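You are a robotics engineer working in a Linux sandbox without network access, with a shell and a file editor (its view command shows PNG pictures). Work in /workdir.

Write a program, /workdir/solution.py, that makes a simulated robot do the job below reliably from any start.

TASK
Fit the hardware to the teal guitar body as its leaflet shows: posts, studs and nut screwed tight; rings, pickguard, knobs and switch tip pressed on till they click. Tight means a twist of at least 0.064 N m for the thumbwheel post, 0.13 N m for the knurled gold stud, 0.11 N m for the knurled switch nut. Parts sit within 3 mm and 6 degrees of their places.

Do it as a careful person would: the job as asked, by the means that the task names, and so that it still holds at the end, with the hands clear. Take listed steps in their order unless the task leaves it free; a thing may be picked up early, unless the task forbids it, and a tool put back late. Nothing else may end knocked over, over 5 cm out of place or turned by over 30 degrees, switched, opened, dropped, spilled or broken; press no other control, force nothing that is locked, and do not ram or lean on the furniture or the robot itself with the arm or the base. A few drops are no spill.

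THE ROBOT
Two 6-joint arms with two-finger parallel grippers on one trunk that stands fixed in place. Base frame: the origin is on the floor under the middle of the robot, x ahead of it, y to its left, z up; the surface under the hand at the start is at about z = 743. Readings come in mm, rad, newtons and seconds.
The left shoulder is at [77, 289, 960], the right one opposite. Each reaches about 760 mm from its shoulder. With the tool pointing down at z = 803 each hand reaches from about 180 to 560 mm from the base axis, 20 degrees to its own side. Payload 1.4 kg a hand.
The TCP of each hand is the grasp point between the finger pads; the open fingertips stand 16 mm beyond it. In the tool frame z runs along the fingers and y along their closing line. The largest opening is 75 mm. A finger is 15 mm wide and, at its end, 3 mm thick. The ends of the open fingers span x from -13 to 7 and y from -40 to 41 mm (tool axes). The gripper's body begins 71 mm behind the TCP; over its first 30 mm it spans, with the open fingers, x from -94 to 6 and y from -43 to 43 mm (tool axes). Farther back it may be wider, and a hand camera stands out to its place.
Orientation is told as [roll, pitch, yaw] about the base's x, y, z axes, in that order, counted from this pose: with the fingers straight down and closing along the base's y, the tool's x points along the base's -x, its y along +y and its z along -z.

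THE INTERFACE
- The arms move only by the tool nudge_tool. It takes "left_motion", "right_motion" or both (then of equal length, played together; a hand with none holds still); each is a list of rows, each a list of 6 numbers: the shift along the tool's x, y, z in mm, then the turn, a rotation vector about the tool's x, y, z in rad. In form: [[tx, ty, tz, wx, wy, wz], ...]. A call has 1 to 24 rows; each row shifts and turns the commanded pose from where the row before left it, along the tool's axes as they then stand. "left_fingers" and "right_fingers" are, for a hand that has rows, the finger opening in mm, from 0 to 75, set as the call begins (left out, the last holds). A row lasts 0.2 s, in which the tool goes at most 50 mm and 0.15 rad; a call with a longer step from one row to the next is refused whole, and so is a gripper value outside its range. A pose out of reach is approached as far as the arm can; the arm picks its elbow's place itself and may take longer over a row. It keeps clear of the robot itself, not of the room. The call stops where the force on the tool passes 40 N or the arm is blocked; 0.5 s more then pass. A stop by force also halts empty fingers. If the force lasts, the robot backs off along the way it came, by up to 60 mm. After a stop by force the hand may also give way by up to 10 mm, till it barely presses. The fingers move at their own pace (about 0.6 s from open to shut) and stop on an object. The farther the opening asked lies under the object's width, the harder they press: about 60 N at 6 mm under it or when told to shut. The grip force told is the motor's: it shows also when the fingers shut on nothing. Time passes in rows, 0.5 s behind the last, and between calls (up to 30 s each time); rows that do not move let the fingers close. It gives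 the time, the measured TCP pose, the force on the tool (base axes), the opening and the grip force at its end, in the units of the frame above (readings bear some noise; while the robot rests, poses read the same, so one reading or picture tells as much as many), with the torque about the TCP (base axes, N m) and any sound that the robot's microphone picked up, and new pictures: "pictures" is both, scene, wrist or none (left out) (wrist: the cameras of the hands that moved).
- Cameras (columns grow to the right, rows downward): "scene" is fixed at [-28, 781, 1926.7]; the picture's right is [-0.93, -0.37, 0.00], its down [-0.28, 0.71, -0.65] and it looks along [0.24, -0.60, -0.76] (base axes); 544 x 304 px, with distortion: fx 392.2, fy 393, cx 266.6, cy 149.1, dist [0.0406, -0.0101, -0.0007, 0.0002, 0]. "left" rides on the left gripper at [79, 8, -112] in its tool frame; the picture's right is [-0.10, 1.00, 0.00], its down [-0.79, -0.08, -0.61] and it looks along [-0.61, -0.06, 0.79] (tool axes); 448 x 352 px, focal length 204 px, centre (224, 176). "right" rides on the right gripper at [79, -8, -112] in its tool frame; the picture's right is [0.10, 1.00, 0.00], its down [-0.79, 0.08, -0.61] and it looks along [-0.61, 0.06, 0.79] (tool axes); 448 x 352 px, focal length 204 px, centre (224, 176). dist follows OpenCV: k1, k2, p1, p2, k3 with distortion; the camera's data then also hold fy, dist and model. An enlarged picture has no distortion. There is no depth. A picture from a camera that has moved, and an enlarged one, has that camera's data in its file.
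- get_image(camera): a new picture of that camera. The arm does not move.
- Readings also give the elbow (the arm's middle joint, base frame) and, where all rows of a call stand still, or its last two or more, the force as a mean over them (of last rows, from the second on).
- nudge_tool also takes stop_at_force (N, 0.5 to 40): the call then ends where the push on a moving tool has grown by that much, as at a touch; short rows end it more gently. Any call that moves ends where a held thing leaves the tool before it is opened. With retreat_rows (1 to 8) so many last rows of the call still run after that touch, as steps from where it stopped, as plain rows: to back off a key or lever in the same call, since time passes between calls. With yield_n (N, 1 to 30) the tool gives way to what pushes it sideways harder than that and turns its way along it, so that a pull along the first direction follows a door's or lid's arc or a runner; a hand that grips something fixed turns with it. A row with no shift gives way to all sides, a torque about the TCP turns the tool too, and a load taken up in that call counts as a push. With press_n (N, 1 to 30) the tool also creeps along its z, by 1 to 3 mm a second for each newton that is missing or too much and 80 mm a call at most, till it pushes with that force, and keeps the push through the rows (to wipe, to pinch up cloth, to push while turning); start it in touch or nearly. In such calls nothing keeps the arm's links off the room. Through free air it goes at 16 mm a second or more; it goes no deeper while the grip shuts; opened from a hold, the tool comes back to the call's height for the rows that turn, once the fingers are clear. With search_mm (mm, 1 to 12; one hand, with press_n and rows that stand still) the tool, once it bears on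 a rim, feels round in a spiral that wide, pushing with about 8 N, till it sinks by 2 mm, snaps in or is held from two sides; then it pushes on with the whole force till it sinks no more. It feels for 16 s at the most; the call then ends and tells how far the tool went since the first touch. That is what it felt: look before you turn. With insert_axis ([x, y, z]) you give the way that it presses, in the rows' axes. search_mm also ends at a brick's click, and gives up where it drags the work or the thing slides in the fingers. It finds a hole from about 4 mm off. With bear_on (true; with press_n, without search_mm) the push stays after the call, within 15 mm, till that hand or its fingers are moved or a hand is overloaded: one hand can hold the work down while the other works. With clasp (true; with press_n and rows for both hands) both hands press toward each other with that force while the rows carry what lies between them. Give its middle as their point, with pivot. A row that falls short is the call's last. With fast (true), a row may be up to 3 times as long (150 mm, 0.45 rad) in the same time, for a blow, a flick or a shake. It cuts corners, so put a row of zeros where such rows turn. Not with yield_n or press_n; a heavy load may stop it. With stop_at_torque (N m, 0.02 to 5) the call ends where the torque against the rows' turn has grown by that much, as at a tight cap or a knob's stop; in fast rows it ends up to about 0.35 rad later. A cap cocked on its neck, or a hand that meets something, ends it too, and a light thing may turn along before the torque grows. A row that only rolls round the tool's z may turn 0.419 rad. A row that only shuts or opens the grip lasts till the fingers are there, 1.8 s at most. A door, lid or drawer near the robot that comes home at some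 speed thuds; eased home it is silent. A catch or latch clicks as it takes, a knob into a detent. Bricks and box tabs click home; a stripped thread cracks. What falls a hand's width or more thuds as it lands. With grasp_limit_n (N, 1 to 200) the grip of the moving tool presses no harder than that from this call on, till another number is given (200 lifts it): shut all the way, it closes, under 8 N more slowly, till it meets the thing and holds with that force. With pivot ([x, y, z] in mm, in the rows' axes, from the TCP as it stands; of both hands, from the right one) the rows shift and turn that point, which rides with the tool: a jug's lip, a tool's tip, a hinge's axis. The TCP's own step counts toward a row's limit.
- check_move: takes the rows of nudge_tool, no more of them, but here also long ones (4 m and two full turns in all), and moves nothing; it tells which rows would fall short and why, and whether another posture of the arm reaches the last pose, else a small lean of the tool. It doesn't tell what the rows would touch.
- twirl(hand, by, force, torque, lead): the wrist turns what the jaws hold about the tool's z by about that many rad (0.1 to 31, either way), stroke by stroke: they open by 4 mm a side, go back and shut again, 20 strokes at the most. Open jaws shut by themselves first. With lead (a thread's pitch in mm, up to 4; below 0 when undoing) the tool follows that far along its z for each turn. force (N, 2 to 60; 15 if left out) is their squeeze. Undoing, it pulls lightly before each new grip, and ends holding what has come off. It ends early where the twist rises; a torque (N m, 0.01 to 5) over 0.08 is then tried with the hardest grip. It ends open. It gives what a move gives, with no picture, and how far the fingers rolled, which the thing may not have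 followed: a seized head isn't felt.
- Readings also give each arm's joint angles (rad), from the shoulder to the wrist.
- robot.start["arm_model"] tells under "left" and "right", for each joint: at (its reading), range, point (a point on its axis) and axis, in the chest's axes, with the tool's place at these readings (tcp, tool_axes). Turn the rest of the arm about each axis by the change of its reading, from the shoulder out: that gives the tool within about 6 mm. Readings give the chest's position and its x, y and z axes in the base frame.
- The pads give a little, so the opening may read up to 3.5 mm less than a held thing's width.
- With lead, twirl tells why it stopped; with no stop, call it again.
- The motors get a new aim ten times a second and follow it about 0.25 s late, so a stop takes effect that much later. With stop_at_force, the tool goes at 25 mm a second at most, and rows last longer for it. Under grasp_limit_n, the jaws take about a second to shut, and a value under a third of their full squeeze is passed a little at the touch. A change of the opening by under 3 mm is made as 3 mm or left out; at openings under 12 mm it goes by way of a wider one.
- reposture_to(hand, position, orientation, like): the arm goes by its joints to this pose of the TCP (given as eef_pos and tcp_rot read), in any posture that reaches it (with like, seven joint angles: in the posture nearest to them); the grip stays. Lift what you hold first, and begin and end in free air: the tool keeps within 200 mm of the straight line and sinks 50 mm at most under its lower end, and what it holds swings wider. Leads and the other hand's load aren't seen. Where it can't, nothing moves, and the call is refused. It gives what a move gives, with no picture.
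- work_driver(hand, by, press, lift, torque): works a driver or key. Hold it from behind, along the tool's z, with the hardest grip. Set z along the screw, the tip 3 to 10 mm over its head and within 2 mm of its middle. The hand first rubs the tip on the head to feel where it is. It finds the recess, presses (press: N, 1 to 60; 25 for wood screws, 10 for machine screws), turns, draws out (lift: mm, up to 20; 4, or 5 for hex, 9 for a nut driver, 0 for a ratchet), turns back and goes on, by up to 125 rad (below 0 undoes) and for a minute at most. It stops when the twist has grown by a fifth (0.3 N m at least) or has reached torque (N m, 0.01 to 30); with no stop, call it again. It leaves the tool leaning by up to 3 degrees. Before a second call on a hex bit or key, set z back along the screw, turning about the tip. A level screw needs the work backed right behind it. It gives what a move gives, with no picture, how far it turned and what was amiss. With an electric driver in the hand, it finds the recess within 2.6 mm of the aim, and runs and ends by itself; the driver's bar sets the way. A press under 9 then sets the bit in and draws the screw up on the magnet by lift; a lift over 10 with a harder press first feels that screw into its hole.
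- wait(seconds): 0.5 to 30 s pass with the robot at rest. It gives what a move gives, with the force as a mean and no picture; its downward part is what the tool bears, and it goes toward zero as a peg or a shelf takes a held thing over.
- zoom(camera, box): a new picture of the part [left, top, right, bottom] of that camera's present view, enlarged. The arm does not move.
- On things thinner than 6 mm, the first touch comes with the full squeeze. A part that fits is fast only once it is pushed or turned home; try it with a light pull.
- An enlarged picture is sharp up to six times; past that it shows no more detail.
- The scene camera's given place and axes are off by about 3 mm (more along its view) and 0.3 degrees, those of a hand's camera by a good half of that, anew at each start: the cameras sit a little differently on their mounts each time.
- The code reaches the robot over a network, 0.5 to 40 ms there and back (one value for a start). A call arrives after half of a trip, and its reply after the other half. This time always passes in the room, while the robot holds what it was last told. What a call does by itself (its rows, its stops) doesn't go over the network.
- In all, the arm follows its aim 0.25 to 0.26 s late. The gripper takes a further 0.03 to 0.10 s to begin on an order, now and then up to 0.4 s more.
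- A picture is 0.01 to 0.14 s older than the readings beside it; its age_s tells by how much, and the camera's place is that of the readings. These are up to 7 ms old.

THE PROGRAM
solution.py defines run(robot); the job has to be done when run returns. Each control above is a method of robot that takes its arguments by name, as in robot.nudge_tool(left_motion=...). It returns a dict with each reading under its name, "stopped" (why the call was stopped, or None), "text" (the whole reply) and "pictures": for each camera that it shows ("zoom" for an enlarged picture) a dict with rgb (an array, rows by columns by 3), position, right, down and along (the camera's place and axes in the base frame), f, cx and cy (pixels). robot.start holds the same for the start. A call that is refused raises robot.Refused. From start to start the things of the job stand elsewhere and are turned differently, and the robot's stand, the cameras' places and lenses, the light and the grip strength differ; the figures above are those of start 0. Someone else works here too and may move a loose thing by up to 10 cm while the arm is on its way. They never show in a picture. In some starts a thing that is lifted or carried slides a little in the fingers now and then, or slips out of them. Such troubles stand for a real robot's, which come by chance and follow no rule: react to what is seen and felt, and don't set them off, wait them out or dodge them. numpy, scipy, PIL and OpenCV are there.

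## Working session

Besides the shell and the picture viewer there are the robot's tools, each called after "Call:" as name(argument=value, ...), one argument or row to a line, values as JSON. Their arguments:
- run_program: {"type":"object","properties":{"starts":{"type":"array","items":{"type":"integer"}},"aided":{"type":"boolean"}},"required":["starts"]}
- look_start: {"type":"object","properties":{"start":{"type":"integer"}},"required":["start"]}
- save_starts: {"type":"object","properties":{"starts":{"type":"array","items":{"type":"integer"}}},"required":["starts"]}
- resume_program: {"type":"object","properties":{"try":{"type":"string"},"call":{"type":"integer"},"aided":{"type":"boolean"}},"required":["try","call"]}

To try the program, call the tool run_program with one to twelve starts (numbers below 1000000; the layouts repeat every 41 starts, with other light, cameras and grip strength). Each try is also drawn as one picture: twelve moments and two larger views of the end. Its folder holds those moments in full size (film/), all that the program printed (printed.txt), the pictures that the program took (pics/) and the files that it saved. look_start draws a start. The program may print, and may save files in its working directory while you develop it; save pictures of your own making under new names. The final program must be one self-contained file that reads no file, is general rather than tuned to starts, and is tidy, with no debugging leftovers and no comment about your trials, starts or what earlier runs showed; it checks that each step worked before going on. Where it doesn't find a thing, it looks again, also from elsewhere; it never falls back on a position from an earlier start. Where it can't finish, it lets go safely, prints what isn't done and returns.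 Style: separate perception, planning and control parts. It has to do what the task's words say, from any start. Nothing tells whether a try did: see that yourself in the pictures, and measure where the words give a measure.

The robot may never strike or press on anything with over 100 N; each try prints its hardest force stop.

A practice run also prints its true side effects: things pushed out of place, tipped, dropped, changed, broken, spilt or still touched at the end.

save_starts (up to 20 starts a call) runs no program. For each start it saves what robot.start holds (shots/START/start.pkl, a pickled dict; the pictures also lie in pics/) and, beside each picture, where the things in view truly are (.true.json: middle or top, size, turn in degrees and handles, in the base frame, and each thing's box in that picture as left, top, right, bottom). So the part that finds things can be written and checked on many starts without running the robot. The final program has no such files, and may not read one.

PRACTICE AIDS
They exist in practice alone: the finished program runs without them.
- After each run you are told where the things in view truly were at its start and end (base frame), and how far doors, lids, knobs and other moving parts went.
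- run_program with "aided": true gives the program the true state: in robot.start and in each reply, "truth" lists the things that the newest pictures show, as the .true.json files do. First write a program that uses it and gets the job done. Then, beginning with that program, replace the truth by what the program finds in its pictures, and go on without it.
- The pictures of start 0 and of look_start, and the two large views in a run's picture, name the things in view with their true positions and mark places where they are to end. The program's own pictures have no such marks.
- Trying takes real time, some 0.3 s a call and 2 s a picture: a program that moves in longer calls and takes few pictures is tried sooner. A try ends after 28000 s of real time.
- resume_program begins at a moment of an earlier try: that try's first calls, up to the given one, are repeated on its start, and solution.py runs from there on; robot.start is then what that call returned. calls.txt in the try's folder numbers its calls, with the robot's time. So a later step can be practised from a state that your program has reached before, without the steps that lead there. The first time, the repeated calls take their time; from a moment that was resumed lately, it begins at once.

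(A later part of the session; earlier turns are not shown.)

```bash
cd /workdir && wc -l src/* && cat src/00_head.py src/10_geometry.py src/15_kinematics.py src/20_models.py
```

```text
    20 src/00_head.py
   246 src/10_geometry.py
    61 src/15_kinematics.py
   227 src/20_models.py
   236 src/30_fitting.py
    71 src/35_colours.py
   134 src/37_parts.py
   213 src/40_bench.py
    67 src/45_closeup.py
   365 src/50_planning.py
   216 src/60_arm.py
   145 src/70_survey.py
   252 src/80_skills.py
   152 src/90_job.py
  2405 total
"""Fit the hardware to the teal guitar body, in the order of its leaflet."""

from contextlib import suppress
from functools import cache, cached_property
from itertools import product

import cv2
import numpy as np
from scipy.interpolate import CubicSpline
from scipy.optimize import least_squares, linear_sum_assignment
from scipy.spatial import ConvexHull
from scipy.spatial.transform import Rotation


class Trouble(Exception):
    """A step did not go as planned."""


class Lost(Trouble):
    """A part is not where it was thought to be."""
# =====================================================================================================
# GEOMETRY: poses are 4 x 4 matrices in mm; shapes are edge samples, convex solids and coloured patches
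# =====================================================================================================

X, Y, Z = np.eye(3)


def unit(v):
    v = np.asarray(v, float)
    return v / (np.linalg.norm(v, axis=-1, keepdims=True) + 1e-12)


def length(v):
    return float(np.linalg.norm(v))


def wrap(angle, period=2 * np.pi):
    return (angle + period / 2) % period - period / 2


def shift(*v):
    pose = np.eye(4)
    pose[:3, 3] = np.hstack(v)
    return pose


def turn(vector):
    pose = np.eye(4)
    pose[:3, :3] = cv2.Rodrigues(np.asarray(vector, float))[0]
    return pose


def turn_about(point, vector):
    return shift(point) @ turn(vector) @ shift(-np.asarray(point))


def rotvec(pose):
    return Rotation.from_matrix(pose[:3, :3]).as_rotvec()


def swing(a, b):
    """The least rotation vector that takes direction a to direction b."""
    axis = np.cross(unit(a), unit(b))
    return unit(axis) * np.arctan2(length(axis), unit(a) @ unit(b))


def inverse(pose):
    out = np.eye(4)
    out[:3, :3] = pose[:3, :3].T
    out[:3, 3] = -pose[:3, :3].T @ pose[:3, 3]
    return out


def apply(pose, points):
    return np.asarray(points, float) @ pose[:3, :3].T + pose[:3, 3]


def origin(pose):
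    return pose[:3, 3].copy()


def heading(pose):
    return float(np.arctan2(pose[1, 0], pose[0, 0]))


def lean(pose):
    return float(np.arccos(np.clip(pose[2, 2], -1, 1)))


def upright(pose):
    return turn_about(origin(pose), swing(pose[:3, 2], Z)) @ pose


def blend(a, b, share):
    pose = turn(share * rotvec(b @ inverse(a))) @ a
    pose[:3, 3] = (1 - share) * a[:3, 3] + share * b[:3, 3]
    return pose


def eased(count):
    """Shares of a way, in a little more than so many steps, that begin and end gently."""
    shares = np.linspace(0, 1, int(count) + 2)[1:]
    return 0.4 * shares + 0.3 * (1 - np.cos(np.pi * shares))


def circle(radius, x=0.0, y=0.0, sides=36, phase=0.0):
    angle = phase + np.arange(sides) * 2 * np.pi / sides
    return np.c_[x + radius * np.cos(angle), y + radius * np.sin(angle)]


def oblong(width, depth, radius=0.01, x=0.0, y=0.0):
    """A rectangle with rounded corners, anticlockwise."""
    arc = np.linspace(0, np.pi / 2, int(2.5 + radius)) if radius > 0.1 else np.array([np.pi / 4])
    corners = []
    for k, (sx, sy) in enumerate([(1, 1), (-1, 1), (-1, -1), (1, -1)]):
        angle = arc + k * np.pi / 2
        corners.append(np.c_[x + sx * (width / 2 - radius) + radius * np.cos(angle),
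                             y + sy * (depth / 2 - radius) + radius * np.sin(angle)])
    return np.vstack(corners)


def inside(polygon, point):
    """Signed distance of a point from a polygon's rim, positive within."""
    return cv2.pointPolygonTest(np.asarray(polygon, np.float32)[:, :2].copy(), (float(point[0]), float(point[1])), True)


class Solid:
    """The convex hull of some points."""

    def __init__(self, corners, planes=None):
        self.corners = np.asarray(corners, float)
        self.planes = np.unique(ConvexHull(self.corners).equations.round(5), axis=0) if planes is None else planes
        self.middle = (self.corners.min(0) + self.corners.max(0)) / 2
        self.radius = np.linalg.norm(self.corners - self.middle, axis=1).max()

    def moved(self, pose):
        return Solid(apply(pose, self.corners), self.planes @ inverse(pose))

    def gap(self, points):
        """A lower bound of each point's distance from the solid, negative within."""
        return (points @ self.planes[:, :3].T + self.planes[:, 3]).max(1)

    def hides(self, points, eye, grow=-0.12):
        rays = unit(points - eye)
        near = np.flatnonzero(np.linalg.norm(np.cross(rays, self.middle - eye), axis=1) < self.radius + abs(grow))
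        start = points[near] @ self.planes[:, :3].T + self.planes[:, 3] - grow
        rate = -rays[near] @ self.planes[:, :3].T + 1e-9
        meet = -start / rate
        enter = np.where(rate < 0, meet, 0).max(1, initial=0)
        leave = np.where(rate > 0, meet, np.inf).min(1, initial=np.inf)
        hidden = np.zeros(len(points), bool)
        hidden[near] = enter < np.minimum(leave, np.linalg.norm(points[near] - eye, axis=1))
        return hidden


class Shape:
    """What a thing looks like and the room it takes, in its own frame."""

    def __init__(self, pitch=1.0):
        self.pitch = pitch
        self.edges = np.zeros((0, 14))   # point, tangent, normals of the two faces, crease or not, length
        self.patches = np.zeros((0, 7))  # point, normal, colour
        self.solids = []

    def lines(self, starts, ends, first, second, crease):
        size = np.linalg.norm(ends - starts, axis=1)
        count = np.where(size > 0.02, np.ceil(size / self.pitch + 0.013), 0).astype(int)
        index = np.repeat(np.arange(len(size)), count)
        share = np.concatenate([(np.arange(n) + 0.5) / max(n, 1) for n in count])[:, None]
        first, second = np.broadcast_to(first, starts.shape), np.broadcast_to(second, starts.shape)
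        rows = np.c_[starts[index] + share * (ends - starts)[index], unit(ends - starts)[index], first[index],
                     second[index], np.broadcast_to(crease, size.shape)[index], size[index] / count[index]]
        self.edges = np.vstack([self.edges, rows])
        return self

    def mark(self, outline, z, facing=1, closed=True):
        """A line on a level face: the rim of a hole or of a patch of colour."""
        ring = np.c_[outline, np.full(len(outline), z)]
        last = None if closed else -1
        return self.lines(ring[:last], np.roll(ring, -1, 0)[:last], facing * Z, facing * Z, 1)

    def paint(self, points, z, colour, normal=Z):
        points = np.atleast_2d(points)
        ones = np.ones((len(points), 1))
        self.patches = np.vstack([self.patches, np.c_[points, z * ones, normal * ones, colour * ones]])
        return self

    def block(self, outline, low, high):
        """A solid that shows no edges of its own."""
        self.solids.append(Solid([[*p, z] for p in outline for z in (low, high)]))
        return self

    def loft(self, outline, profile, colour=None, solid=True):
        """An outline swept through (inset, height) pairs, from below; a clockwise outline makes a hole."""
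        side = unit((np.roll(outline, -1, 0) - outline) @ [[0, -1], [1, 0]])
        before = np.roll(side, 1, 0)
        mitre = (side + before) / (1 + (side * before).sum(1))[:, None]
        rings = [np.c_[outline - inset * mitre, np.full(len(outline), z)] for inset, z in profile]
        faces = [unit(np.c_[side * (z1 - z0), np.full(len(side), i1 - i0)])
                 for (i0, z0), (i1, z1) in zip(profile, profile[1:])]
        for ring, under, over in zip(rings, [-Z] + faces, faces + [Z]):
            self.lines(ring, np.roll(ring, -1, 0), under, over, (under * over).sum(1) < 0.84)
        for low, high, face in zip(rings, rings[1:], faces):
            self.lines(low, high, face, np.roll(face, 1, 0), (face * np.roll(face, 1, 0)).sum(1) < 0.6)
            if colour is not None and high[0, 2] - low[0, 2] > 4:
                middle = (low + high + np.roll(low + high, -1, 0)) / 4
                self.paint(middle[::2, :2], middle[0, 2], colour, face[::2])
        if solid:
            self.solids.append(Solid(np.vstack(rings)))
        return self

    def lathe(self, profile, colour=None, x=0.0, y=0.0):
        """A convex body of revolution through (radius, height) pairs."""
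        widest = max(r for r, _ in profile)
        return self.loft(circle(widest, x, y, 48 if widest > 4.4 else 24), [(widest - r, z) for r, z in profile], colour)

    def add(self, other, pose):
        spin = pose[:3, :3].T
        e, p = other.edges, other.patches
        self.edges = np.vstack([self.edges, np.c_[apply(pose, e[:, :3]), e[:, 3:6] @ spin, e[:, 6:9] @ spin,
                                                  e[:, 9:12] @ spin, e[:, 12:]]])
        self.patches = np.vstack([self.patches, np.c_[apply(pose, p[:, :3]), p[:, 3:6] @ spin, p[:, 6]]])
        self.solids += other.placed(pose)
        return self

    def placed(self, pose):
        return [s.moved(pose) for s in self.solids]

    @cached_property
    def corners(self):
        points = np.vstack([s.corners for s in self.solids])
        return points[ConvexHull(points).vertices]

    @cached_property
    def middle(self):
        return (self.corners.min(0) + self.corners.max(0)) / 2

    @cached_property
    def radius(self):
        return float(np.linalg.norm(self.corners - self.middle, axis=1).max())

    def unhidden(self, rows, pose, eye, screens):
        own_eye = apply(inverse(pose), eye)
        for solid in self.solids:
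            rows = rows[~solid.hides(rows[:, :3], own_eye)]
        for solid in screens:
            rows = rows[~solid.hides(apply(pose, rows[:, :3]), eye, 0.6)]
        return rows

    def outline_from(self, pose, eye, screens=(), wanted=None):
        """Points, tangents and lengths of the edges that an eye sees."""
        e = self.edges
        look = unit(apply(inverse(pose), eye) - e[:, :3])
        first, second = (look * e[:, 6:9]).sum(1), (look * e[:, 9:12]).sum(1)
        e = e[(first * second < 0) | ((e[:, 12] > 0) & (np.minimum(first, second) > 0))]
        if wanted is not None:
            e = e[wanted(apply(pose, e[:, :3]))]
        e = self.unhidden(e, pose, eye, screens)
        return apply(pose, e[:, :3]), e[:, 3:6] @ pose[:3, :3].T, e[:, 13]

    def patches_from(self, pose, eye, screens=()):
        """Points and colours of the patches that an eye sees."""
        p = self.patches
        p = p[(unit(apply(inverse(pose), eye) - p[:, :3]) * p[:, 3:6]).sum(1) > 0.3]
        p = self.unhidden(p, pose, eye, screens)
        return apply(pose, p[:, :3]), p[:, 6].astype(int)
# =====================================================================================================
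# KINEMATICS: six angles (azimuth, shoulder, elbow, wrist pitch, wrist yaw, roll), alike for both arms
# =====================================================================================================

LINKS = np.array([(0, 0, 0), (20, 0, 0), (0, 0, 264), (-60, 0, 245), (0, 0, 73.9), (0, 0, 0), (44, 0, 166.5)])
AXES = np.array([Z, Y, Y, Y, -X, -Z])
RANGES = np.array([(-2.5, 2.5), (-1.535, 2.059), (0.25, 3.054), (-1.535, 1.535), (-1.535, 1.535), (-2.059, 2.059)])
USUAL_ANGLES = np.array([0, 0.7, 1.5, 0.9, 0, 0])
DOWN = np.diag([-1.0, 1.0, -1.0, 1.0])


def joint_frames(base, angles):
    """The frames of the six joints and of the tool, for one set of angles or an array of them."""
    angles = np.asarray(angles, float)
    frame, frames = shift(base), []
    for k, axis in enumerate(AXES):
        cross = np.zeros((4, 4))
        cross[:3, :3] = np.cross(np.eye(3), axis)
        angle = angles[..., k, None, None]
        frame = frame @ shift(LINKS[k]) @ (np.eye(4) + np.sin(angle) * cross + (1 - np.cos(angle)) * (cross @ cross))
        frames.append(frame)
    return frames + [frame @ shift(LINKS[-1])]


def forward(base, angles):
    return joint_frames(base, angles)[-1]


def jacobian_at(base, angles, point):
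    """How a point that rides on the tool shifts, and how the tool turns, with each joint."""
    frames = joint_frames(base, angles)[:-1]
    axes = np.array([frame[:3, :3] @ axis for frame, axis in zip(frames, AXES)])
    return np.vstack([np.cross(axes, point - np.array([origin(frame) for frame in frames])).T, axes.T])


def backward(base, tools):
    """The angles for one tool pose or an array of them, elbow up; not numbers where it is too far."""
    wrist = tools[..., :3, 3] - tools[..., :3, :3] @ LINKS[-1] - base
    azimuth = np.arctan2(wrist[..., 1], wrist[..., 0])
    out = np.stack([np.cos(azimuth), np.sin(azimuth), 0 * azimuth], -1)
    side = np.einsum("...i,...ij->...j", np.cross(Z, out), tools[..., :3, :3])
    pitch = np.arctan2((out * tools[..., :3, 2]).sum(-1), tools[..., 2, 2]) % (2 * np.pi)
    far = (out * wrist).sum(-1) - LINKS[1, 0] - LINKS[4, 2] * np.sin(pitch)
    high = wrist[..., 2] - LINKS[4, 2] * np.cos(pitch)
    upper, fore = length(LINKS[2]), length(LINKS[3])
    with np.errstate(invalid="ignore"):
        bend = np.arccos((far ** 2 + high ** 2 - upper ** 2 - fore ** 2) / (2 * upper * fore))
    shoulder = np.arctan2(far, high) - np.arctan2(fore * np.sin(bend), upper + fore * np.cos(bend))
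    elbow = bend - np.arctan2(LINKS[3, 0], LINKS[3, 2])
    return np.stack([azimuth, shoulder, elbow, pitch - shoulder - elbow, np.arcsin(np.clip(side[..., 2], -1, 1)),
                     np.arctan2(-side[..., 0], side[..., 1])], -1)


def leeway(angles):
    """How far the angles are from the nearest joint limit; negative beyond it."""
    return np.nan_to_num(np.minimum(angles - RANGES[:, 0], RANGES[:, 1] - angles).min(-1), nan=-1.0)


def hand_pose(point, yaw=0.0, tilt=0.0):
    """Fingers down with the camera behind them; tilt swings the fingers away from the camera's side."""
    return shift(point) @ turn(Z * yaw) @ turn(-Y * tilt) @ DOWN
# =====================================================================================================
# THE THINGS: each part has its origin in the middle of its foot and its z up, as it is fitted
# =====================================================================================================

GREEN, CREAM, GOLD, AMBER, BLACK, STEEL, TEAL = range(7)

# The body's frame: on its top, in the middle pickup cavity; x toward the neck.
POST_HOLES = [(-102, 37), (-102, -37)]
STUD_HOLES = [(-150, 41), (-150, -41)]
CAVITIES = [(-56, 0), (0, 0), (56, 0)]
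GUARD_PINS = [(-6, -71), (66, -71)]
TONE_POTS = [(-126, -80), (-174, -98)]
VOLUME_POTS = [(-74, -98), (-120, -126)]
SWITCH = (116, 84)
BODY_RIM = [(161.0, 29.6), (151.5, 32.7), (144.0, 36.4), (142.5, 45.9), (151.7, 57.1), (165.5, 64.6), (171.3, 75.4),
            (169.7, 93.6), (156.1, 108.9), (129.6, 119.2), (100.2, 121.4), (79.0, 116.5), (55.6, 105.9), (31.5, 97.8),
            (10.6, 97.7), (-17.5, 107.4), (-50.9, 130.8), (-82.6, 145.5), (-117.8, 150.0), (-156.1, 142.3),
            (-191.1, 119.8), (-214.4, 86.9), (-228.1, 42.7), (-231.0, 0.0), (-228.3, -43.3), (-216.9, -83.8),
            (-194.6, -119.4), (-164.7, -141.5), (-125.0, -151.9), (-89.3, -149.1), (-57.9, -136.5), (-27.9, -114.0),
            (-4.4, -101.8), (17.6, -99.1), (40.0, -103.1), (59.2, -111.4), (77.9, -118.4), (100.1, -120.7),
            (119.3, -114.9), (128.9, -98.8), (125.5, -82.5), (112.9, -66.7), (108.2, -55.2), (116.7, -40.6),
            (135.1, -33.6), (152.1, -32.9), (160.1, -30.2)]


def body_rim():
    along = np.r_[0, np.cumsum(np.linalg.norm(np.diff(BODY_RIM, axis=0), axis=1))]
    return CubicSpline(along, BODY_RIM)(np.linspace(0, along[-1], 500))


def body_shape():
    s = Shape(1.5).mark(body_rim(), 0, closed=False)
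    s.mark(np.array([(160, 27.4), (88.1, 27.4), (88.1, -27.4), (160, -27.4)]), 0, closed=False)
    for place in CAVITIES:
        s.mark(oblong(37.9, 69.9, 2.1, *place), 0)
    for place in POST_HOLES:
        s.mark(circle(6.1, *place), 0.4).mark(circle(3.15, *place), 0.4)
    for place in STUD_HOLES:
        s.lathe([(5.95, 0), (5.95, 3.05)], None, *place).mark(circle(3.9, *place), 3.05)
    for place in GUARD_PINS:
        s.lathe([(5.05, 0), (5.05, 6.0)], None, *place)
        s.lathe([(1.95, 6.0), (1.95, 11.0), (1.0, 12.0)], None, *place)
    for place in TONE_POTS + VOLUME_POTS:
        s.loft(circle(6.6, *place, 6, np.pi / 6), [(0, 0), (0, 3.0)])
        s.lathe([(2.9, 3.0), (2.9, 12.9), (2.0, 14.0)], None, *place)
    s.lathe([(5.96, 0), (5.96, 8.2), (5.0, 10.1)], None, *SWITCH)
    return s.lathe([(2.0, 10.1), (2.0, 27.1), (1.0, 28.1)], None, *SWITCH)


def post_shape():
    s = Shape().lathe([(1.95, 0), (2.95, 1.05), (2.95, 9.0)]).lathe([(8.58, 9.0), (8.58, 17.0)])
    return s.lathe([(2.0, 17.0), (2.0, 28.8), (1.0, 30.0)]).paint(circle(5, sides=12), 17, STEEL)


def stud_shape():
    s = Shape().lathe([(2.5, 0), (3.45, 0.95), (3.45, 16.0)], GOLD)
    s.lathe([(9.62, 16.0), (9.62, 24.0), (6.2, 25.2), (1, 26.0)], GOLD)
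    return s.paint(circle(4, sides=12), 26, GOLD)


def knob_shape(colour):
    s = Shape().lathe([(12.5, 0), (12.5, 13.9), (10.95, 15.45)], colour).mark(circle(7.1), 15.7)
    return s.paint(circle(9, sides=12), 15.45, colour).paint(circle(4, sides=8), 15.7, STEEL)


def washer_shape(radius, bore, height, colour):
    s = Shape().lathe([(radius, 0), (radius, height)]).mark(circle(bore), height).mark(circle(bore), 0, -1)
    return s.paint(circle((radius + bore) / 2, sides=16), height, colour)


def nut_shape():
    return washer_shape(9.62, 6.45, 7.05, STEEL)


def plate_shape():
    return washer_shape(17, 6.36, 3.0, CREAM)


def tip_shape():
    s = Shape().lathe([(5.22, 0), (5.22, 14.7), (4.65, 16.9), (3.0, 18.7)], CREAM)
    return s.paint(circle(1, sides=4), 18.7, CREAM)


def tailpiece_shape():
    s = Shape().loft(oblong(17.2, 60.0, 2), [(0, 0), (0, 11.5), (0.3, 12.7), (1.1, 13.6), (2.4, 14.0)], GOLD)
    for y in (-41, 41):
        s.lathe([(11, 0), (11, 6.8)], None, 0, y).mark(circle(6.6, 0, y), 6.8).paint(circle(9, 0, y, 6), 6.8, GOLD)
    return s.paint([(0, y) for y in range(-24, 25, 6)], 14.0, GOLD)


def bridge_shape():
    s = Shape().loft(oblong(14.1, 88.1, 6.9), [(0, 0), (0, 9.0)])
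    for y in (-37, 37):
        s.mark(circle(2.65, 0, y, 24), 9.0).paint(circle(5, 0, y, 6), 9.0, STEEL)
    for y in 5.2 * np.arange(-5, 6, 2):
        s.loft(oblong(7.7, 8.6, y=y), [(0, 9.0), (0, 9.3)]).block(oblong(3, 8.6, y=y), 9.0, 11.5).paint((0, y), 12, GOLD)
    return s


def humbucker_shape(colour):
    s = Shape(1.5).loft(oblong(36.9, 68.9, 3.0), [(0, 0), (0, 2.0)])
    if colour == STEEL:
        s.loft(oblong(36.9, 68.85, 2.6), [(0, 3.2), (0, 20.5), (0.3, 21.5), (1.0, 22.2), (2.1, 22.5)])
    else:
        s.loft(oblong(35.0, 67.0, 6.0), [(0, 2.0), (0, 20.0)], BLACK)
        for x in (-9.5, 9.5):
            s.loft(oblong(18.16, 69.1, 8.2, x), [(0, 20.0), (0, 22.6)])
    for x in (-9.4, 9.4):
        for k in range(-5, 6, 2):
            s.mark(circle(2.46, x, k * 5.08, 12), 23)
        s.paint([(x, k * 5.08) for k in range(-4, 5, 2)] * 2, 22.6, colour)
    return s


def ring_shape():
    s = Shape(1.5).loft(oblong(46.15, 90.1, 3.1), [(0, 0), (0, 8.0)], solid=False)
    s.loft(oblong(38.3, 70.25, 2.0)[::-1], [(0, 0), (0, 8.0)], solid=False)
    for sign in (-1, 1):
        s.block(oblong(4, 86, x=21 * sign), 0, 8.0).block(oblong(42, 10, y=40 * sign), 0, 8.0)
        s.paint([(21 * sign, y) for y in range(-30, 31, 12)] + [(x, 40 * sign) for x in (-10, 0, 10)], 8.0, CREAM)
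    return s


def pickguard_shape():
    rim = np.array([(-59.97, -15.97), (-57.25, -18.66), (-34.76, -22.26), (44.15, -14.19), (47.04, -11.46),
                    (60.13, 8.33), (56.92, 18.42), (53.84, 20.48), (-55.86, 20.19), (-58.34, 17.09)])
    s = Shape(1.5).mark(rim, 2.7).block(rim, 0, 2.7)
    for x in (-36, 36):
        s.mark(circle(2.35, x, 0, 24), 2.7)
    return s.paint([(x, y) for x in range(-48, 50, 19) for y in (-8, 12)], 2.7, CREAM)


def finger_solids(sign):
    levels = [(16.3, -4.8, 5, 1.8), (10, -11.5, 5, 3.1), (-12, -37, 5.8, 6.9), (-38, -72, 6.5, 18), (-56, -78, 7, 22)]
    rings = [[(x, y * sign, z) for x in (back, front) for y in (0, thick)] for z, back, front, thick in levels]
    return [Solid(sum(rings[:3], [])), Solid(sum(rings[2:], []))]


FINGERS = {sign: finger_solids(sign) for sign in (-1, 1)}
PALM = Solid([(x, y, z) for x in (-94, 8) for y in (-46, 46) for z in (-101, -54)])


def hand_solids(tool, opening):
    return [s.moved(tool @ shift(0, sign * opening / 2, 0)) for sign in FINGERS for s in FINGERS[sign]] + [PALM.moved(tool)]


def fingers_shape(opening):
    """The outline of both fingers as the hand's own camera sees it."""
    outline = np.array([(6.5, 18.2, -38), (5.8, 7.85, -11.64), (5.2, 4.8, 7), (5.2, 3.9, 12.5), (5.2, 0.66, 16.3),
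                        (-4.35, 0.22, 16.3), (-16.76, 0.22, 2.65), (-23, 0.66, 0), (-37, 1.98, -12)])
    s = Shape(0.7)
    for sign in (-1, 1):
        points = (outline + Y * opening / 2) * [1, sign, 1]
        s.lines(points[:-1], points[1:], -Z, -Z, 1)
    return s


def camera_mount(sign):
    mount = shift(79.1, 7.8 * sign, -112.2)
    right, along = unit([-0.0975 * sign, 0.9952, 0]), unit([-0.609, -0.05966 * sign, 0.791])
    mount[:3, :3] = np.column_stack([right, np.cross(along, right), along])
    return mount


BODY = body_shape()
BODY_SLAB = Solid([(x, y, z) for x in (-220, 160) for y in (-100, 100) for z in (-40, -0.8)])
BODY_HEIGHT = 45.0     # of its top over the table
BODY_LEVEL = 785.0     # of its top, roughly


class Kind:
    """A kind of part, how it can lie and be held, and how it is made fast.

    folds: its rotational symmetry, 0 if round. grips: (x, y, yaw of the hand, width between the fingers);
    pinches: makeshift grips, only for moving it about. floor: the lowest the fingers may reach on it.
    entries: the heights over its seat at which it has to find its way into or over something.
    rest: the height at which it stays till it is pressed or screwed. torque (N m) is for screwed parts.
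    lying: the turns about its y with which it can rest on a table, the handiest first.
    hooks: the places by which it is drawn along.
    """

    def __init__(self, name, shape, folds, grips, floor, entries, rest=0.0, clicks=False, torque=0.0,
                 pinches=(), lying=(), hooks=((0, 0),)):
        self.name, self.shape, self.folds, self.grips, self.floor = name, shape, folds, grips, floor
        self.entries, self.rest, self.clicks, self.torque = entries, rest, clicks, torque
        self.pinches = list(pinches) or [(-0.16 * grips[0][3], *grips[0][1:])] * (not folds)
        self.lying, self.hooks = np.radians(lying), np.c_[hooks, np.full(len(hooks), shape.middle[2])]
        self.colours = sorted(set(shape.patches[:, 6].astype(int)))


def across(width, *places, askew=(0,)):
    return [(0, y, np.pi / 2 + yaw, width) for y in places for yaw in askew]


def around(width):
    return [(0, 0, 0, width)]


def guard_grips(*askew):
    return [(x, 0.6 + 0.052 * x, 0.052 + way + yaw, 38.9 - 0.104 * x + 16 * abs(yaw))
            for x in (0, -19, 19) for way in (0, np.pi) for yaw in askew]


POST = Kind("thumbwheel post", post_shape(), 0, around(17.2), 10.0, [9.0], 3.0, torque=0.064, lying=[90, 118, 58])
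STUD = Kind("gold stud", stud_shape(), 0, around(19.2), 19.0, [12.2], 6.0, torque=0.13, lying=[70, 180])
NUT = Kind("switch nut", nut_shape(), 0, around(19.2), 1.5, [25.2, 6.5], 3.0, torque=0.11, lying=[90])
TAILPIECE = Kind("tailpiece", tailpiece_shape(), 2, across(17.2, 0, -14, 14), 1.5, [3.1], lying=[90, 180],
                 pinches=across(22, -41, 41, askew=(-0.7, -0.35, 0, 0.35, 0.7)), hooks=[(0, -22), (0, 22)])
BRIDGE = Kind("bridge", bridge_shape(), 2, across(14.1, 0, -16, 16), 1.8, [13.0], lying=[90, 180],
              pinches=across(18, -34, 34, askew=(-0.4, 0, 0.4)), hooks=[(0, -18), (0, 18)])
HUMBUCKERS = [Kind(f"{name} humbucker", humbucker_shape(colour), 2, across(37, 0, -14, 14) + around(69), 13.5, [12.0],
                   lying=[90, 180]) for name, colour in (("black", BLACK), ("silver", STEEL), ("cream", CREAM))]
RING = Kind("pickup ring", ring_shape(), 2, across(46.1, 0, -12, 12), 1.8, [11.1], 1.25, clicks=True,
            pinches=across(46.1, -30, 30) + [(0, 40 * side, 0, 10) for side in (-1, 1)]
            + [(21 * side, y, np.pi / 2, 4) for side in (-1, 1) for y in (-18, 0)], hooks=[(0, -18), (0, 18)])
PICKGUARD = Kind("pickguard", pickguard_shape(), 1, guard_grips(0), -3.2, [6.0], 1.25, clicks=True,
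                 pinches=guard_grips(-0.35, 0.35), hooks=[(-30, 0), (30, 0)])
TONE_KNOB, VOLUME_KNOB = (Kind(f"{name} knob", knob_shape(colour), 0, around(25), 3.0, [11.0], 1.25, clicks=True,
                               lying=[90, 180]) for name, colour in (("black", BLACK), ("amber", AMBER)))
PLATE = Kind("switch plate", plate_shape(), 0, around(34), 0.0, [28.2, 9.5])
TIP = Kind("switch tip", tip_shape(), 0, around(10.5), 4.0, [12.0], 4.5, clicks=True, lying=[90])

# The leaflet's steps: what goes where, as the seated part's pose in the body's frame.
STEPS = [(kind, shift(*place, height)) for kind, places, height in [
    (POST, POST_HOLES, -8.6), (TAILPIECE, [np.mean(STUD_HOLES, 0)], 0), (STUD, STUD_HOLES, -9.2),
    (BRIDGE, [np.mean(POST_HOLES, 0)], 8.4), *[(kind, [place], -12) for kind, place in zip(HUMBUCKERS, CAVITIES)],
    (RING, CAVITIES, 0), (PICKGUARD, [np.mean(GUARD_PINS, 0)], 6), (TONE_KNOB, TONE_POTS, 3),
    (VOLUME_KNOB, VOLUME_POTS, 3), (PLATE, [SWITCH], 0), (NUT, [SWITCH], 3), (TIP, [SWITCH], 16)] for place in places]
```

```bash
cd /workdir && cat src/50_planning.py
```

```text
# =====================================================================================================
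# PLANNING: which hand takes a part how, where it is put down on the way, and the paths between
# =====================================================================================================

PAD = np.array([-0.3, 0, 11.5])     # the middle of a fingertip's pad
FINGERTIP = np.array([(-4.8, 0, 16.3), (5.0, 0, 16.3)])
CORNER_LEAD = (-0.2, 0, 0.2, 0.8), (-2, 0, 3, 4.5)    # by tilt: a thin part is held by the fingertips' lower corner
PICK_GAP, RELEASE_GAP = 5.0, 2.5    # between each open finger and the part
LOWEST_WAY = BODY_LEVEL - 25        # things that are not charted may be so high
MOVE_COST = 4.0                     # of putting a part down and taking it again
VIEWING_LINE = np.array([0.3, 0, -0.954])    # in the tool's axes: to the camera, from what it sees best
HAND_BALLS = np.array([(-42.0, 0, -72), (111, 0, -128)])    # the points of the hand that the robot keeps off itself
TRUNK_CORNER, TRUNK_ROOM = np.array([113, 426, 822]), np.array([127, 51])
SHOULDER_BALL, SHOULDER_ROOM = np.array([41, 297, 1000]), 155


def points_on(solid, pitch):
    """Points on a solid's surface, about a pitch apart."""
    shares = np.array([(i, j, 24 - i - j) for i in range(25) for j in range(25 - i)]) / 24
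    points = np.vstack([solid.corners, *(shares @ solid.corners[ConvexHull(solid.corners).simplices])])
    spaced = np.unique(np.rint(points / pitch), axis=0, return_index=True)[1]
    return points[np.union1d(spaced, np.arange(len(solid.corners)))]


FINGER_POINTS = np.vstack([points_on(FINGERS[1][0], 7), points_on(FINGERS[1][1], 25)])
TIP_POINTS = np.array([point for point in points_on(FINGERS[1][0], 1.6) if point[2] > 2])
BULK_POINTS = np.vstack([points_on(solid, 40) for solid in (
    PALM, Solid([(x, y, z) for x in (-90, 4) for y in (-42, 42) for z in (-210, -101)]),
    Solid([(79 + x, y, -112 + z) for x, z in ((5, 11), (-13, -3), (3, -23.4), (21, -9.4)) for y in (-25, 25)]))])
WRIST_POINTS = np.array([(x, y, z) for x in (-92, -30, 34) for y in (-33, 33) for z in (42, 106)]
                        + [(x, y, z) for x in (-34, 34) for y in (-45, 45) for z in (-36, 42)], float)


def finger_points(opening, points=FINGER_POINTS):
    one = points + Y * np.minimum(opening, 75)[..., None, None] / 2
    return np.concatenate([one, one * [1, -1, 1]], -2)


def carried_by(tools, points):
    return points @ np.swapaxes(tools[..., :3, :3], -1, -2) + tools[..., None, :3, 3]


def bulk_points(arm, tools):
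    """Points on the hand, its camera and the wrist, for tool poses that are within reach."""
    wrists = joint_frames(arm.base, np.nan_to_num(backward(arm.base, tools)))[3]
    return np.concatenate([carried_by(tools, BULK_POINTS), carried_by(wrists, WRIST_POINTS)], -2)


def tilt_of(tools):
    return np.arctan2(-tools[..., 2, 0], -tools[..., 2, 2])


def own_room(tools):
    """How far (mm) the hand is from where the robot steers it clear of its own trunk and shoulders."""
    balls = carried_by(tools, HAND_BALLS)
    balls[..., 1] = np.abs(balls[..., 1])
    trunk = np.linalg.norm(np.maximum(balls - TRUNK_CORNER, 0), axis=-1) - TRUNK_ROOM
    return np.minimum(trunk.min(-1), np.linalg.norm(balls[..., 0, :] - SHOULDER_BALL, axis=-1) - SHOULDER_ROOM)


def elbow_room(arm, tools):
    """How freely the arm can still move about these poses (rad); a nearly straight elbow counts as a limit."""
    angles = arm.as_read(backward(arm.base, tools))
    rooms = leeway(angles), (angles[..., 2] - 0.53) / 2, (own_room(forward(arm.base, angles)) - 5) / 100
    return np.nan_to_num(np.min(rooms, 0), nan=-1.0)


def tightness(arm, tools, opening, relief):
    """How near each tool pose is to the arm's limits or to other things; infinite where it cannot be taken."""
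    room = elbow_room(arm, tools)
    possible = room > 0.03
    cost = 30 * np.maximum(0.3 - room[possible], 0) ** 2
    fingers = carried_by(tools[possible], finger_points(np.broadcast_to(opening, possible.shape)[possible]))
    bulk = bulk_points(arm, tools[possible])
    for points, margin, headroom, penalty in ((fingers, 0, -1.5, np.inf), (fingers, 2, -1.5, 3), (fingers, 6, -1.5, 0.7),
                                              (bulk, 4, 2, np.inf), (bulk, 12, 7, 3), (bulk, 24, 14, 1)):
        cost += np.where(relief.clearance(points, margin) < headroom, penalty, 0)
    costs = np.full(possible.shape, np.inf)
    costs[possible] = cost
    return costs


def pose_costs(arm, tools, opening, relief):
    """How awkward it is to hold a part with the tool in each of these poses."""
    tilt, side = tilt_of(tools), np.abs(tools[..., 2, 1])
    sensible = (tilt > -0.85) & (tilt < 1.0) & (side < 0.45)
    costs = np.where(sensible, 4 * tilt ** 2 + 30 * side ** 2, np.inf)
    costs[sensible] += tightness(arm, tools[sensible], np.broadcast_to(opening, costs.shape)[sensible], relief)
    return costs


@cache
def grasps_of(kind):
    """Tool poses in a part's frame, their widths, costs that grow away from its middle, and which are pinches."""
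    grasps = []
    for k, (x, y, yaw, width) in enumerate(kind.grips + kind.pinches):
        pinch = k >= len(kind.grips)
        for tilt in np.radians(np.arange(-180, 180, 5 if kind.folds else 4.5)):
            hand = hand_pose(0 * Z, yaw, tilt) @ shift(-PAD)
            height = kind.floor + max(-apply(hand, FINGERTIP)[:, 2].min(), 4)
            if kind.shape.corners[:, 2].max() < kind.floor + 6:
                hand = shift(apply(turn(Z * yaw), X * np.interp(tilt, *CORNER_LEAD))) @ hand
            cost = np.hypot(x, y) / 12 + 5 * (not 6 < width < 60) + 3 * pinch
            grasps.append((shift(x, y, height) @ hand, width, cost, pinch))
    return [np.array(column) for column in zip(*grasps)]


def look_alikes(kind, pose):
    """The poses that a part's symmetry makes equal to this one."""
    if not kind.folds and lean(pose) > 0.05:
        pose = pose @ turn(Z * np.arctan2(pose[2, 1], pose[2, 0]))
    count = kind.folds or 24
    return np.array([pose @ turn(Z * 2 * np.pi * k / count) for k in range(count)])


class Station:
    """A pose of a part; for each arm and grasp, the cost of holding it there and the tool pose that does it."""

    def __init__(self, kind, pose, arms, relief, table, fitting=False, misses=()):
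        grasps, widths, grasp_costs, pinches = grasps_of(kind)
        tools = look_alikes(kind, pose)[:, None] @ grasps
        foot = apply(pose, kind.shape.corners)[:, 2].min()
        lowest = max(foot + min(kind.floor, 0.8), min(foot, relief.widened(0)[cells(origin(pose))]))
        tools[..., 2, 3] += np.clip(lowest - carried_by(tools, FINGERTIP)[..., 2].min(-1), 0, 3.5)
        openings = widths + 2 * (RELEASE_GAP if fitting else PICK_GAP)
        afloat = shift(0, 0, max(table - foot, 0)) @ tools
        costs = np.array([pose_costs(arm, afloat, openings, relief) for arm in arms]) + grasp_costs / 2
        for miss in misses:
            apart = inverse(pose @ miss @ shift(PAD)) @ tools @ shift(PAD)
            same_way = np.trace(apart[..., :3, :3], axis1=-2, axis2=-1) > 1 + 2 * np.cos(0.4)
            costs += (np.linalg.norm(apart[..., :3, 3], axis=-1) < 10) * (4 + same_way)
        if fitting:
            costs += (4 if kind.torque else 15) * tilt_of(tools) ** 2 + np.where(pinches, np.inf, grasp_costs)
        self.pose, self.costs = pose, costs.min(1)
        self.tools = tools[costs.argmin(1), np.arange(len(grasps))]


class Move:
    """One arm takes a part by a grasp (the tool's pose in the part's frame) and brings it to a target."""

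    def __init__(self, arm, grasp, width, target, last):
        self.arm, self.grasp, self.width, self.target, self.last = arm, grasp, width, target, last

    def like(self, other):
        difference = inverse(self.grasp) @ other.grasp
        return self.arm is other.arm and length(rotvec(difference)) < 0.35 and length(origin(difference)) < 25


def resting_poses(bench, part):
    """Poses in which a part might be put down between two moves."""
    kind = part.kind
    ways = [(yaw, 0) for yaw in np.arange(0, 2 * np.pi / (kind.folds or 12), np.pi / 6)]
    if lean(part.pose) > 0.8 and not kind.folds:
        ways += [(yaw, kind.lying[0]) for yaw in np.arange(8) * np.pi / 4 if len(kind.lying)]
    return [resting(kind, spot, *way) for spot in bench.free_spots(part) for way in ways
            if spot[2] < bench.table + 1 or not way[1]]


def next_move(bench, arms, part, goal=None):
    """The first move of the cheapest chain, if there is any, that takes a part to its goal or else out of the way."""
    kind, relief = part.kind, bench.relief(part)
    start = Station(kind, part.pose, arms, relief, bench.table, misses=part.misses)
    if np.isinf(start.costs.min()):
        return None
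    stations = [] if goal is None else [Station(kind, goal, arms, relief, bench.table, fitting=True)]
    if goal is None or (start.costs + stations[0].costs).min() >= start.costs.min() + stations[0].costs.min() + MOVE_COST:
        stations += [Station(kind, pose, arms, relief, bench.table) for pose in resting_poses(bench, part)]
    if not stations:
        raise Trouble(f"there is no room to put the {kind.name} down")
    costs = np.array([station.costs for station in stations])
    remaining = np.array([length(origin(station.pose) - part.middle) / 400 for station in stations])
    if goal is not None:
        stopover = remaining + MOVE_COST * (2 if kind in (POST, STUD) else 1)
        remaining = np.r_[0, np.full(len(stations) - 1, np.inf)]
        for _ in range(3):
            onward = (costs + remaining[:, None, None]).min(0)
            remaining = np.minimum(remaining, (costs + onward).min((1, 2)) + stopover)
    totals = start.costs + costs + remaining[:, None, None]
    station, arm, grasp = np.unravel_index(totals.argmin(), totals.shape)
    say('plan', kind.name, 'n', len(stations), 'total', totals.min(), 'pick', start.costs[arm, grasp], 'put', costs[station, arm, grasp], arms[arm].side, 'tilt', tilt_of(start.tools[arm, grasp]), tilt_of(stations[station].tools[arm, grasp]), 'from', part.middle, 'to', station, origin(stations[station].pose), 'mins', start.costs.min(1), costs[0].min(1))  #D
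    if np.isinf(totals.min()):
        return None
    return Move(arms[arm], inverse(part.pose) @ start.tools[arm, grasp], grasps_of(kind)[1][grasp], stations[station].pose,
                goal is not None and station == 0)


def best_drag(bench, arm, part):
    """How the shut fingertips draw a part nearer from behind: the tool's first pose in the part's frame, and its way."""
    kind, relief, surroundings = part.kind, bench.relief(), bench.relief(part)
    corners = apply(part.pose, kind.shape.corners)
    foot, top = corners[:, 2].min(), corners[:, 2].max()
    hook = min(apply(part.pose, kind.hooks), key=lambda place: length(place - arm.base))
    outward = np.arctan2(*(hook - arm.base)[1::-1])
    hands = np.array([hand_pose(0 * Z, outward, tilt) @ turn(Z * roll)
                      for tilt in np.arange(0.3, 1.15, 0.06) for roll in np.linspace(-1.6, 1.6, 5)])
    tips = carried_by(hands, FINGERTIP)
    hands[:, :3, 3] = np.r_[hook[:2], max(top - 6, foot + 0.5)] - np.c_[tips.mean(1)[:, :2], tips[..., 2].min(1)]
    afloat = Z * max(bench.table - foot, 0)
    options = []
    for bend in (0, -0.35, 0.35, -0.7, 0.7):
        inward = apply(turn(Z * (outward + bend)), -X)
        behind = np.arange(0, 42, 3)
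        tools = np.array([shift(-inward * gap) @ hands for gap in behind])
        costs = tightness(arm, shift(afloat) @ tools, 0, Relief(relief.widened(0), kind.shape.placed(shift(afloat) @ part.pose)))
        costs += 2 * hands[:, 2, 2] + behind[:, None] / 20 + 2 * abs(bend)
        worst = np.zeros_like(costs)
        for span in (20, 40, 60) if kind.folds else (20,):
            worst = np.maximum(worst, tightness(arm, shift(afloat + inward * span) @ tools, 0, surroundings))
            costs += 2 * (surroundings.clearance(corners + afloat + inward * span, 0) < -5) - 1
            gap, hand = np.unravel_index((costs + worst).argmin(), costs.shape)
            options.append(((costs + worst).min(), inverse(part.pose) @ tools[gap, hand], inward * (span + 6)))
    cost, start, way = min(options, key=lambda option: option[0])
    say('drag', kind.name, cost, way, 'tilt', np.arccos(-start[2, 2]), 'side', start[2, 1], apply(start, FINGERTIP).mean(0))  #D
    if np.isinf(cost):
        raise Trouble(f"the hands have no way to move the {kind.name}")
    return start, way


def handiest(arm, target, relief, gap):
    """Of the poses that are equal to a target, the one to which the arm best brings the part as it holds it."""
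    targets = look_alikes(arm.held.kind, target)
    for rise in (0, 2, 5):
        costs = pose_costs(arm, shift(Z * rise) @ targets @ inverse(arm.grip), arm.width + 2 * gap, relief)
        if np.isfinite(costs.min()):
            return targets[costs.argmin()]
    raise Trouble(f"the {arm.held.kind.name} cannot be put there as it is held")


def spare_place(bench, arm):
    """Where an arm can best put down the part that it holds: upright if that can be, else as it is held."""
    part, relief = arm.held, bench.relief(arm.held)
    held = arm.tool @ arm.grip
    corners = apply(held, part.kind.shape.corners)
    as_held = [shift(spot - np.r_[corners.mean(0)[:2], corners[:, 2].min()]) @ held for spot in bench.free_spots(part)]
    poses = resting_poses(bench, part) + as_held
    if not poses:
        raise Trouble(f"there is no room to put the {part.kind.name} down")
    costs = [pose_costs(arm, look_alikes(part.kind, pose) @ inverse(arm.grip), arm.width + 2 * PICK_GAP, relief).min()
             + length(origin(pose) - origin(held)) / 400 + 5 * lean(pose) for pose in poses]
    return poses[np.argmin(costs)]


def within_reach(arm, tool, rise):
    """A pose so far over another, or as near to that as the arm reaches."""
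    inward = unit(np.r_[(arm.base - origin(tool))[:2], 0])
    poses = np.array([shift(Z * rise + inward * way) @ tool for way in range(60)])
    return poses[np.argmax(np.minimum(elbow_room(arm, poses), 0))]


def paced(arm, path, speed):
    """A dense path of angles, cut into rows that are eased in and out; speed is in mm a row."""
    places = forward(arm.base, path)[:, :3, 3]
    steps = np.maximum(np.linalg.norm(np.diff(places, axis=0), axis=1), 300 * np.abs(np.diff(path, axis=0)).max(1))
    along = np.r_[0, np.cumsum(steps + 1e-6)]
    return np.column_stack([np.interp(eased(along[-1] / speed) * along[-1], along, joint) for joint in path.T])


def route(arm, goal, relief, load, opening, speed):
    """Angles that take the tool to a pose: over what is low, and round what is tall."""
    start, end = arm.angles, backward(arm.base, goal)
    if leeway(arm.as_read(end)) < -0.02:
        raise Trouble(f"a pose is out of the {arm.side} arm's reach")
    tucked = [np.r_[angles[0], 0.25, 1.8, 1.09, 0, 0] for angles in (start, (start + end) / 2, end)]
    options = []
    for vias in ([], tucked[1:2], tucked[:1], tucked[2:], tucked[::2]):
        stops = [start, *vias, end]
        tools = forward(arm.base, np.vstack([np.linspace(a, b, 60) for a, b in zip(stops, stops[1:])]))
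        points = np.concatenate([carried_by(tools, np.vstack([finger_points(opening), load])), bulk_points(arm, tools)], 1)
        for margin in (12, 4, 0):
            lift = np.maximum(16 - np.minimum(relief.clearance(points, margin), points[..., 2].min(1) - LOWEST_WAY), 0)
            scrapes = (lift > 200).sum()
            lift[lift > 200] = 0
            lift = np.minimum(np.maximum.accumulate(lift), np.maximum.accumulate(lift[::-1])[::-1])
            window = np.lib.stride_tricks.sliding_window_view
            lift = window(window(np.pad(lift, 16, "edge"), 17).max(1), 17).mean(1)
            raised = tools.copy()
            raised[:, 2, 3] += lift
            path = backward(arm.base, raised)
            if leeway(arm.as_read(path)).min() > -0.15:
                crowded = own_room(forward(arm.base, arm.as_read(path))).min() < 0
                options.append((scrapes * 3 + len(vias) + (12 - margin) / 2 + 2.5 * crowded, len(options), path))
        if options and min(options)[0] <= len(vias):
            break
    if not options:
        raise Trouble(f"the {arm.side} arm has no free way")
    path = min(options)[2]
    legs = [np.linspace(start, path[0], 8), path, np.linspace(path[-1], end, 8)]
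    return np.vstack([paced(arm, leg, speed) for leg in legs if np.ptp(leg, axis=0).max() > 1e-4] + [end])


def first_free(arm, tools, relief):
    """The first of some tool poses that the arm can take with ease, well over the bench."""
    good = (elbow_room(arm, tools) > 0.08) & (tools[:, 2, 3] > BODY_LEVEL + 65) & (tools[:, 0, 3] > 230)
    if relief is not None:
        good &= relief.clearance(np.concatenate([carried_by(tools, finger_points(75)), bulk_points(arm, tools)], 1), 24) > 20
    if not good.any():
        raise Trouble(f"the {arm.side} arm cannot look from there")
    return tools[good.argmax()]


def viewpoint(arm, eye, yaw, tilt, relief=None):
    """The tool pose nearest to a wished place of its camera that the arm can take."""
    changes = sorted(np.random.default_rng(0).normal(size=(600, 5)) * np.linspace(0, 4, 600)[:, None], key=length)
    tools = np.array([hand_pose(eye + 40 * c[:3], yaw + 0.2 * c[3], tilt + 0.08 * c[4]) for c in changes])
    return first_free(arm, tools @ shift(-origin(arm.mount)), relief)


def facing(arm, place, distance, roll, relief):
    """A tool pose from which the camera has a place well in view, from as straight above as can be."""
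    changes = sorted(np.random.default_rng(0).normal(size=(900, 5)) * np.linspace(0, 4, 900)[:, None], key=length)
    outward = np.arctan2(*(place - arm.base)[1::-1])
    tools = np.array([shift(place + np.r_[8 * c[:2], 0]) @ turn(np.r_[0.15 * c[2:4], 0])
                      @ hand_pose(0 * Z, outward + roll + 0.15 * c[4]) for c in changes])
    return first_free(arm, tools @ shift(distance * VIEWING_LINE - origin(arm.mount)), relief)


def finger_room(tools, width, solids, margin=0.5):
    """How far each finger can open from a part (mm) before it comes near one of the solids; below 0 if it has no place."""
    gaps = np.arange(0, 8.5, 0.5)
    points = carried_by(tools[..., None, :, :], finger_points(width + 2 * gaps, TIP_POINTS))
    free = np.ones(points.shape[:-1], bool)
    for solid in solids:
        near = ((points > solid.corners.min(0) - 2 * margin) & (points < solid.corners.max(0) + 2 * margin)).all(-1)
        free[near] &= solid.gap(points[near]) > margin
    return (np.cumprod(free.all(-1), -1).sum(-1) - 1) * 0.5


class Sweep:
    """The widest turn, clockwise from a first yaw of the hand to a last, that an arm can give a part in its thread.

    The fingers stay at the height at which they hold the part when it is home, and so far ahead of its axis.
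    """

    def __init__(self, arm, tilt, ahead, bench, part, seat, relief):
        self.arm, self.tilt, self.ahead, self.bench, self.kind, self.seat = arm, tilt, ahead, bench, part.kind, seat
        self.straight, self.width = np.arctan2(*(part.middle - arm.base)[1::-1]), part.kind.grips[0][3]
        yaws = self.straight + np.arange(2.2, -2.2, -0.03)
        tools = np.array([self.pose(yaw) for yaw in yaws])
        tips = apply(tools[0], FINGERTIP)[:, 2].min()
        solids = [solid for solid in bench.beside(part) if solid.corners[:, 2].max() > tips - 1]
        gaps, room = finger_room(shift(-Z) @ tools, self.width, solids, 3.5), elbow_room(arm, tools)
        good = (gaps >= 3) & (room > 0.06) & (relief.clearance(bulk_points(arm, tools), 12) > 7)
        run = max((run[good[run]] for run in np.split(np.arange(len(yaws)), np.flatnonzero(~good))), key=len)
        self.worth = 0.0
        if len(run) > 6:
            self.first, self.last, self.opening = yaws[run[0]], yaws[run[-1]], self.width + 2 * gaps[run].min()
            self.worth = (self.first - self.last) * (1 - abs(tilt) - abs(ahead) / 40) * min(0.5 + 2.5 * room[run].mean(), 1)

    def pose(self, yaw, rise=0.0):
        hand = hand_pose(0 * Z, yaw, self.tilt) @ shift(-PAD - X * self.ahead)
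        height = self.kind.floor + 0.7 + rise - apply(hand, FINGERTIP)[:, 2].min()
        return shift(origin(self.bench.body @ self.seat) + Z * height) @ hand

    @property
    def yaw(self):
        return self.straight + wrap(heading(self.arm.tool @ DOWN) - self.straight)


def best_sweep(arms, bench, part, seat):
    relief = bench.relief(part)
    sweeps = [Sweep(*way, bench, part, seat, relief) for way in product(arms, (-0.15, 0, 0.1, 0.2, 0.3, 0.45), (0, -3, 3))]
    sweep = max(sweeps, key=lambda s: s.worth * (1.15 if s.arm.tool[2, 3] < BODY_LEVEL + 120 else 1))
    if not sweep.worth:
        raise Trouble(f"the hands have no room to turn the {part.kind.name}")
    return sweep
```

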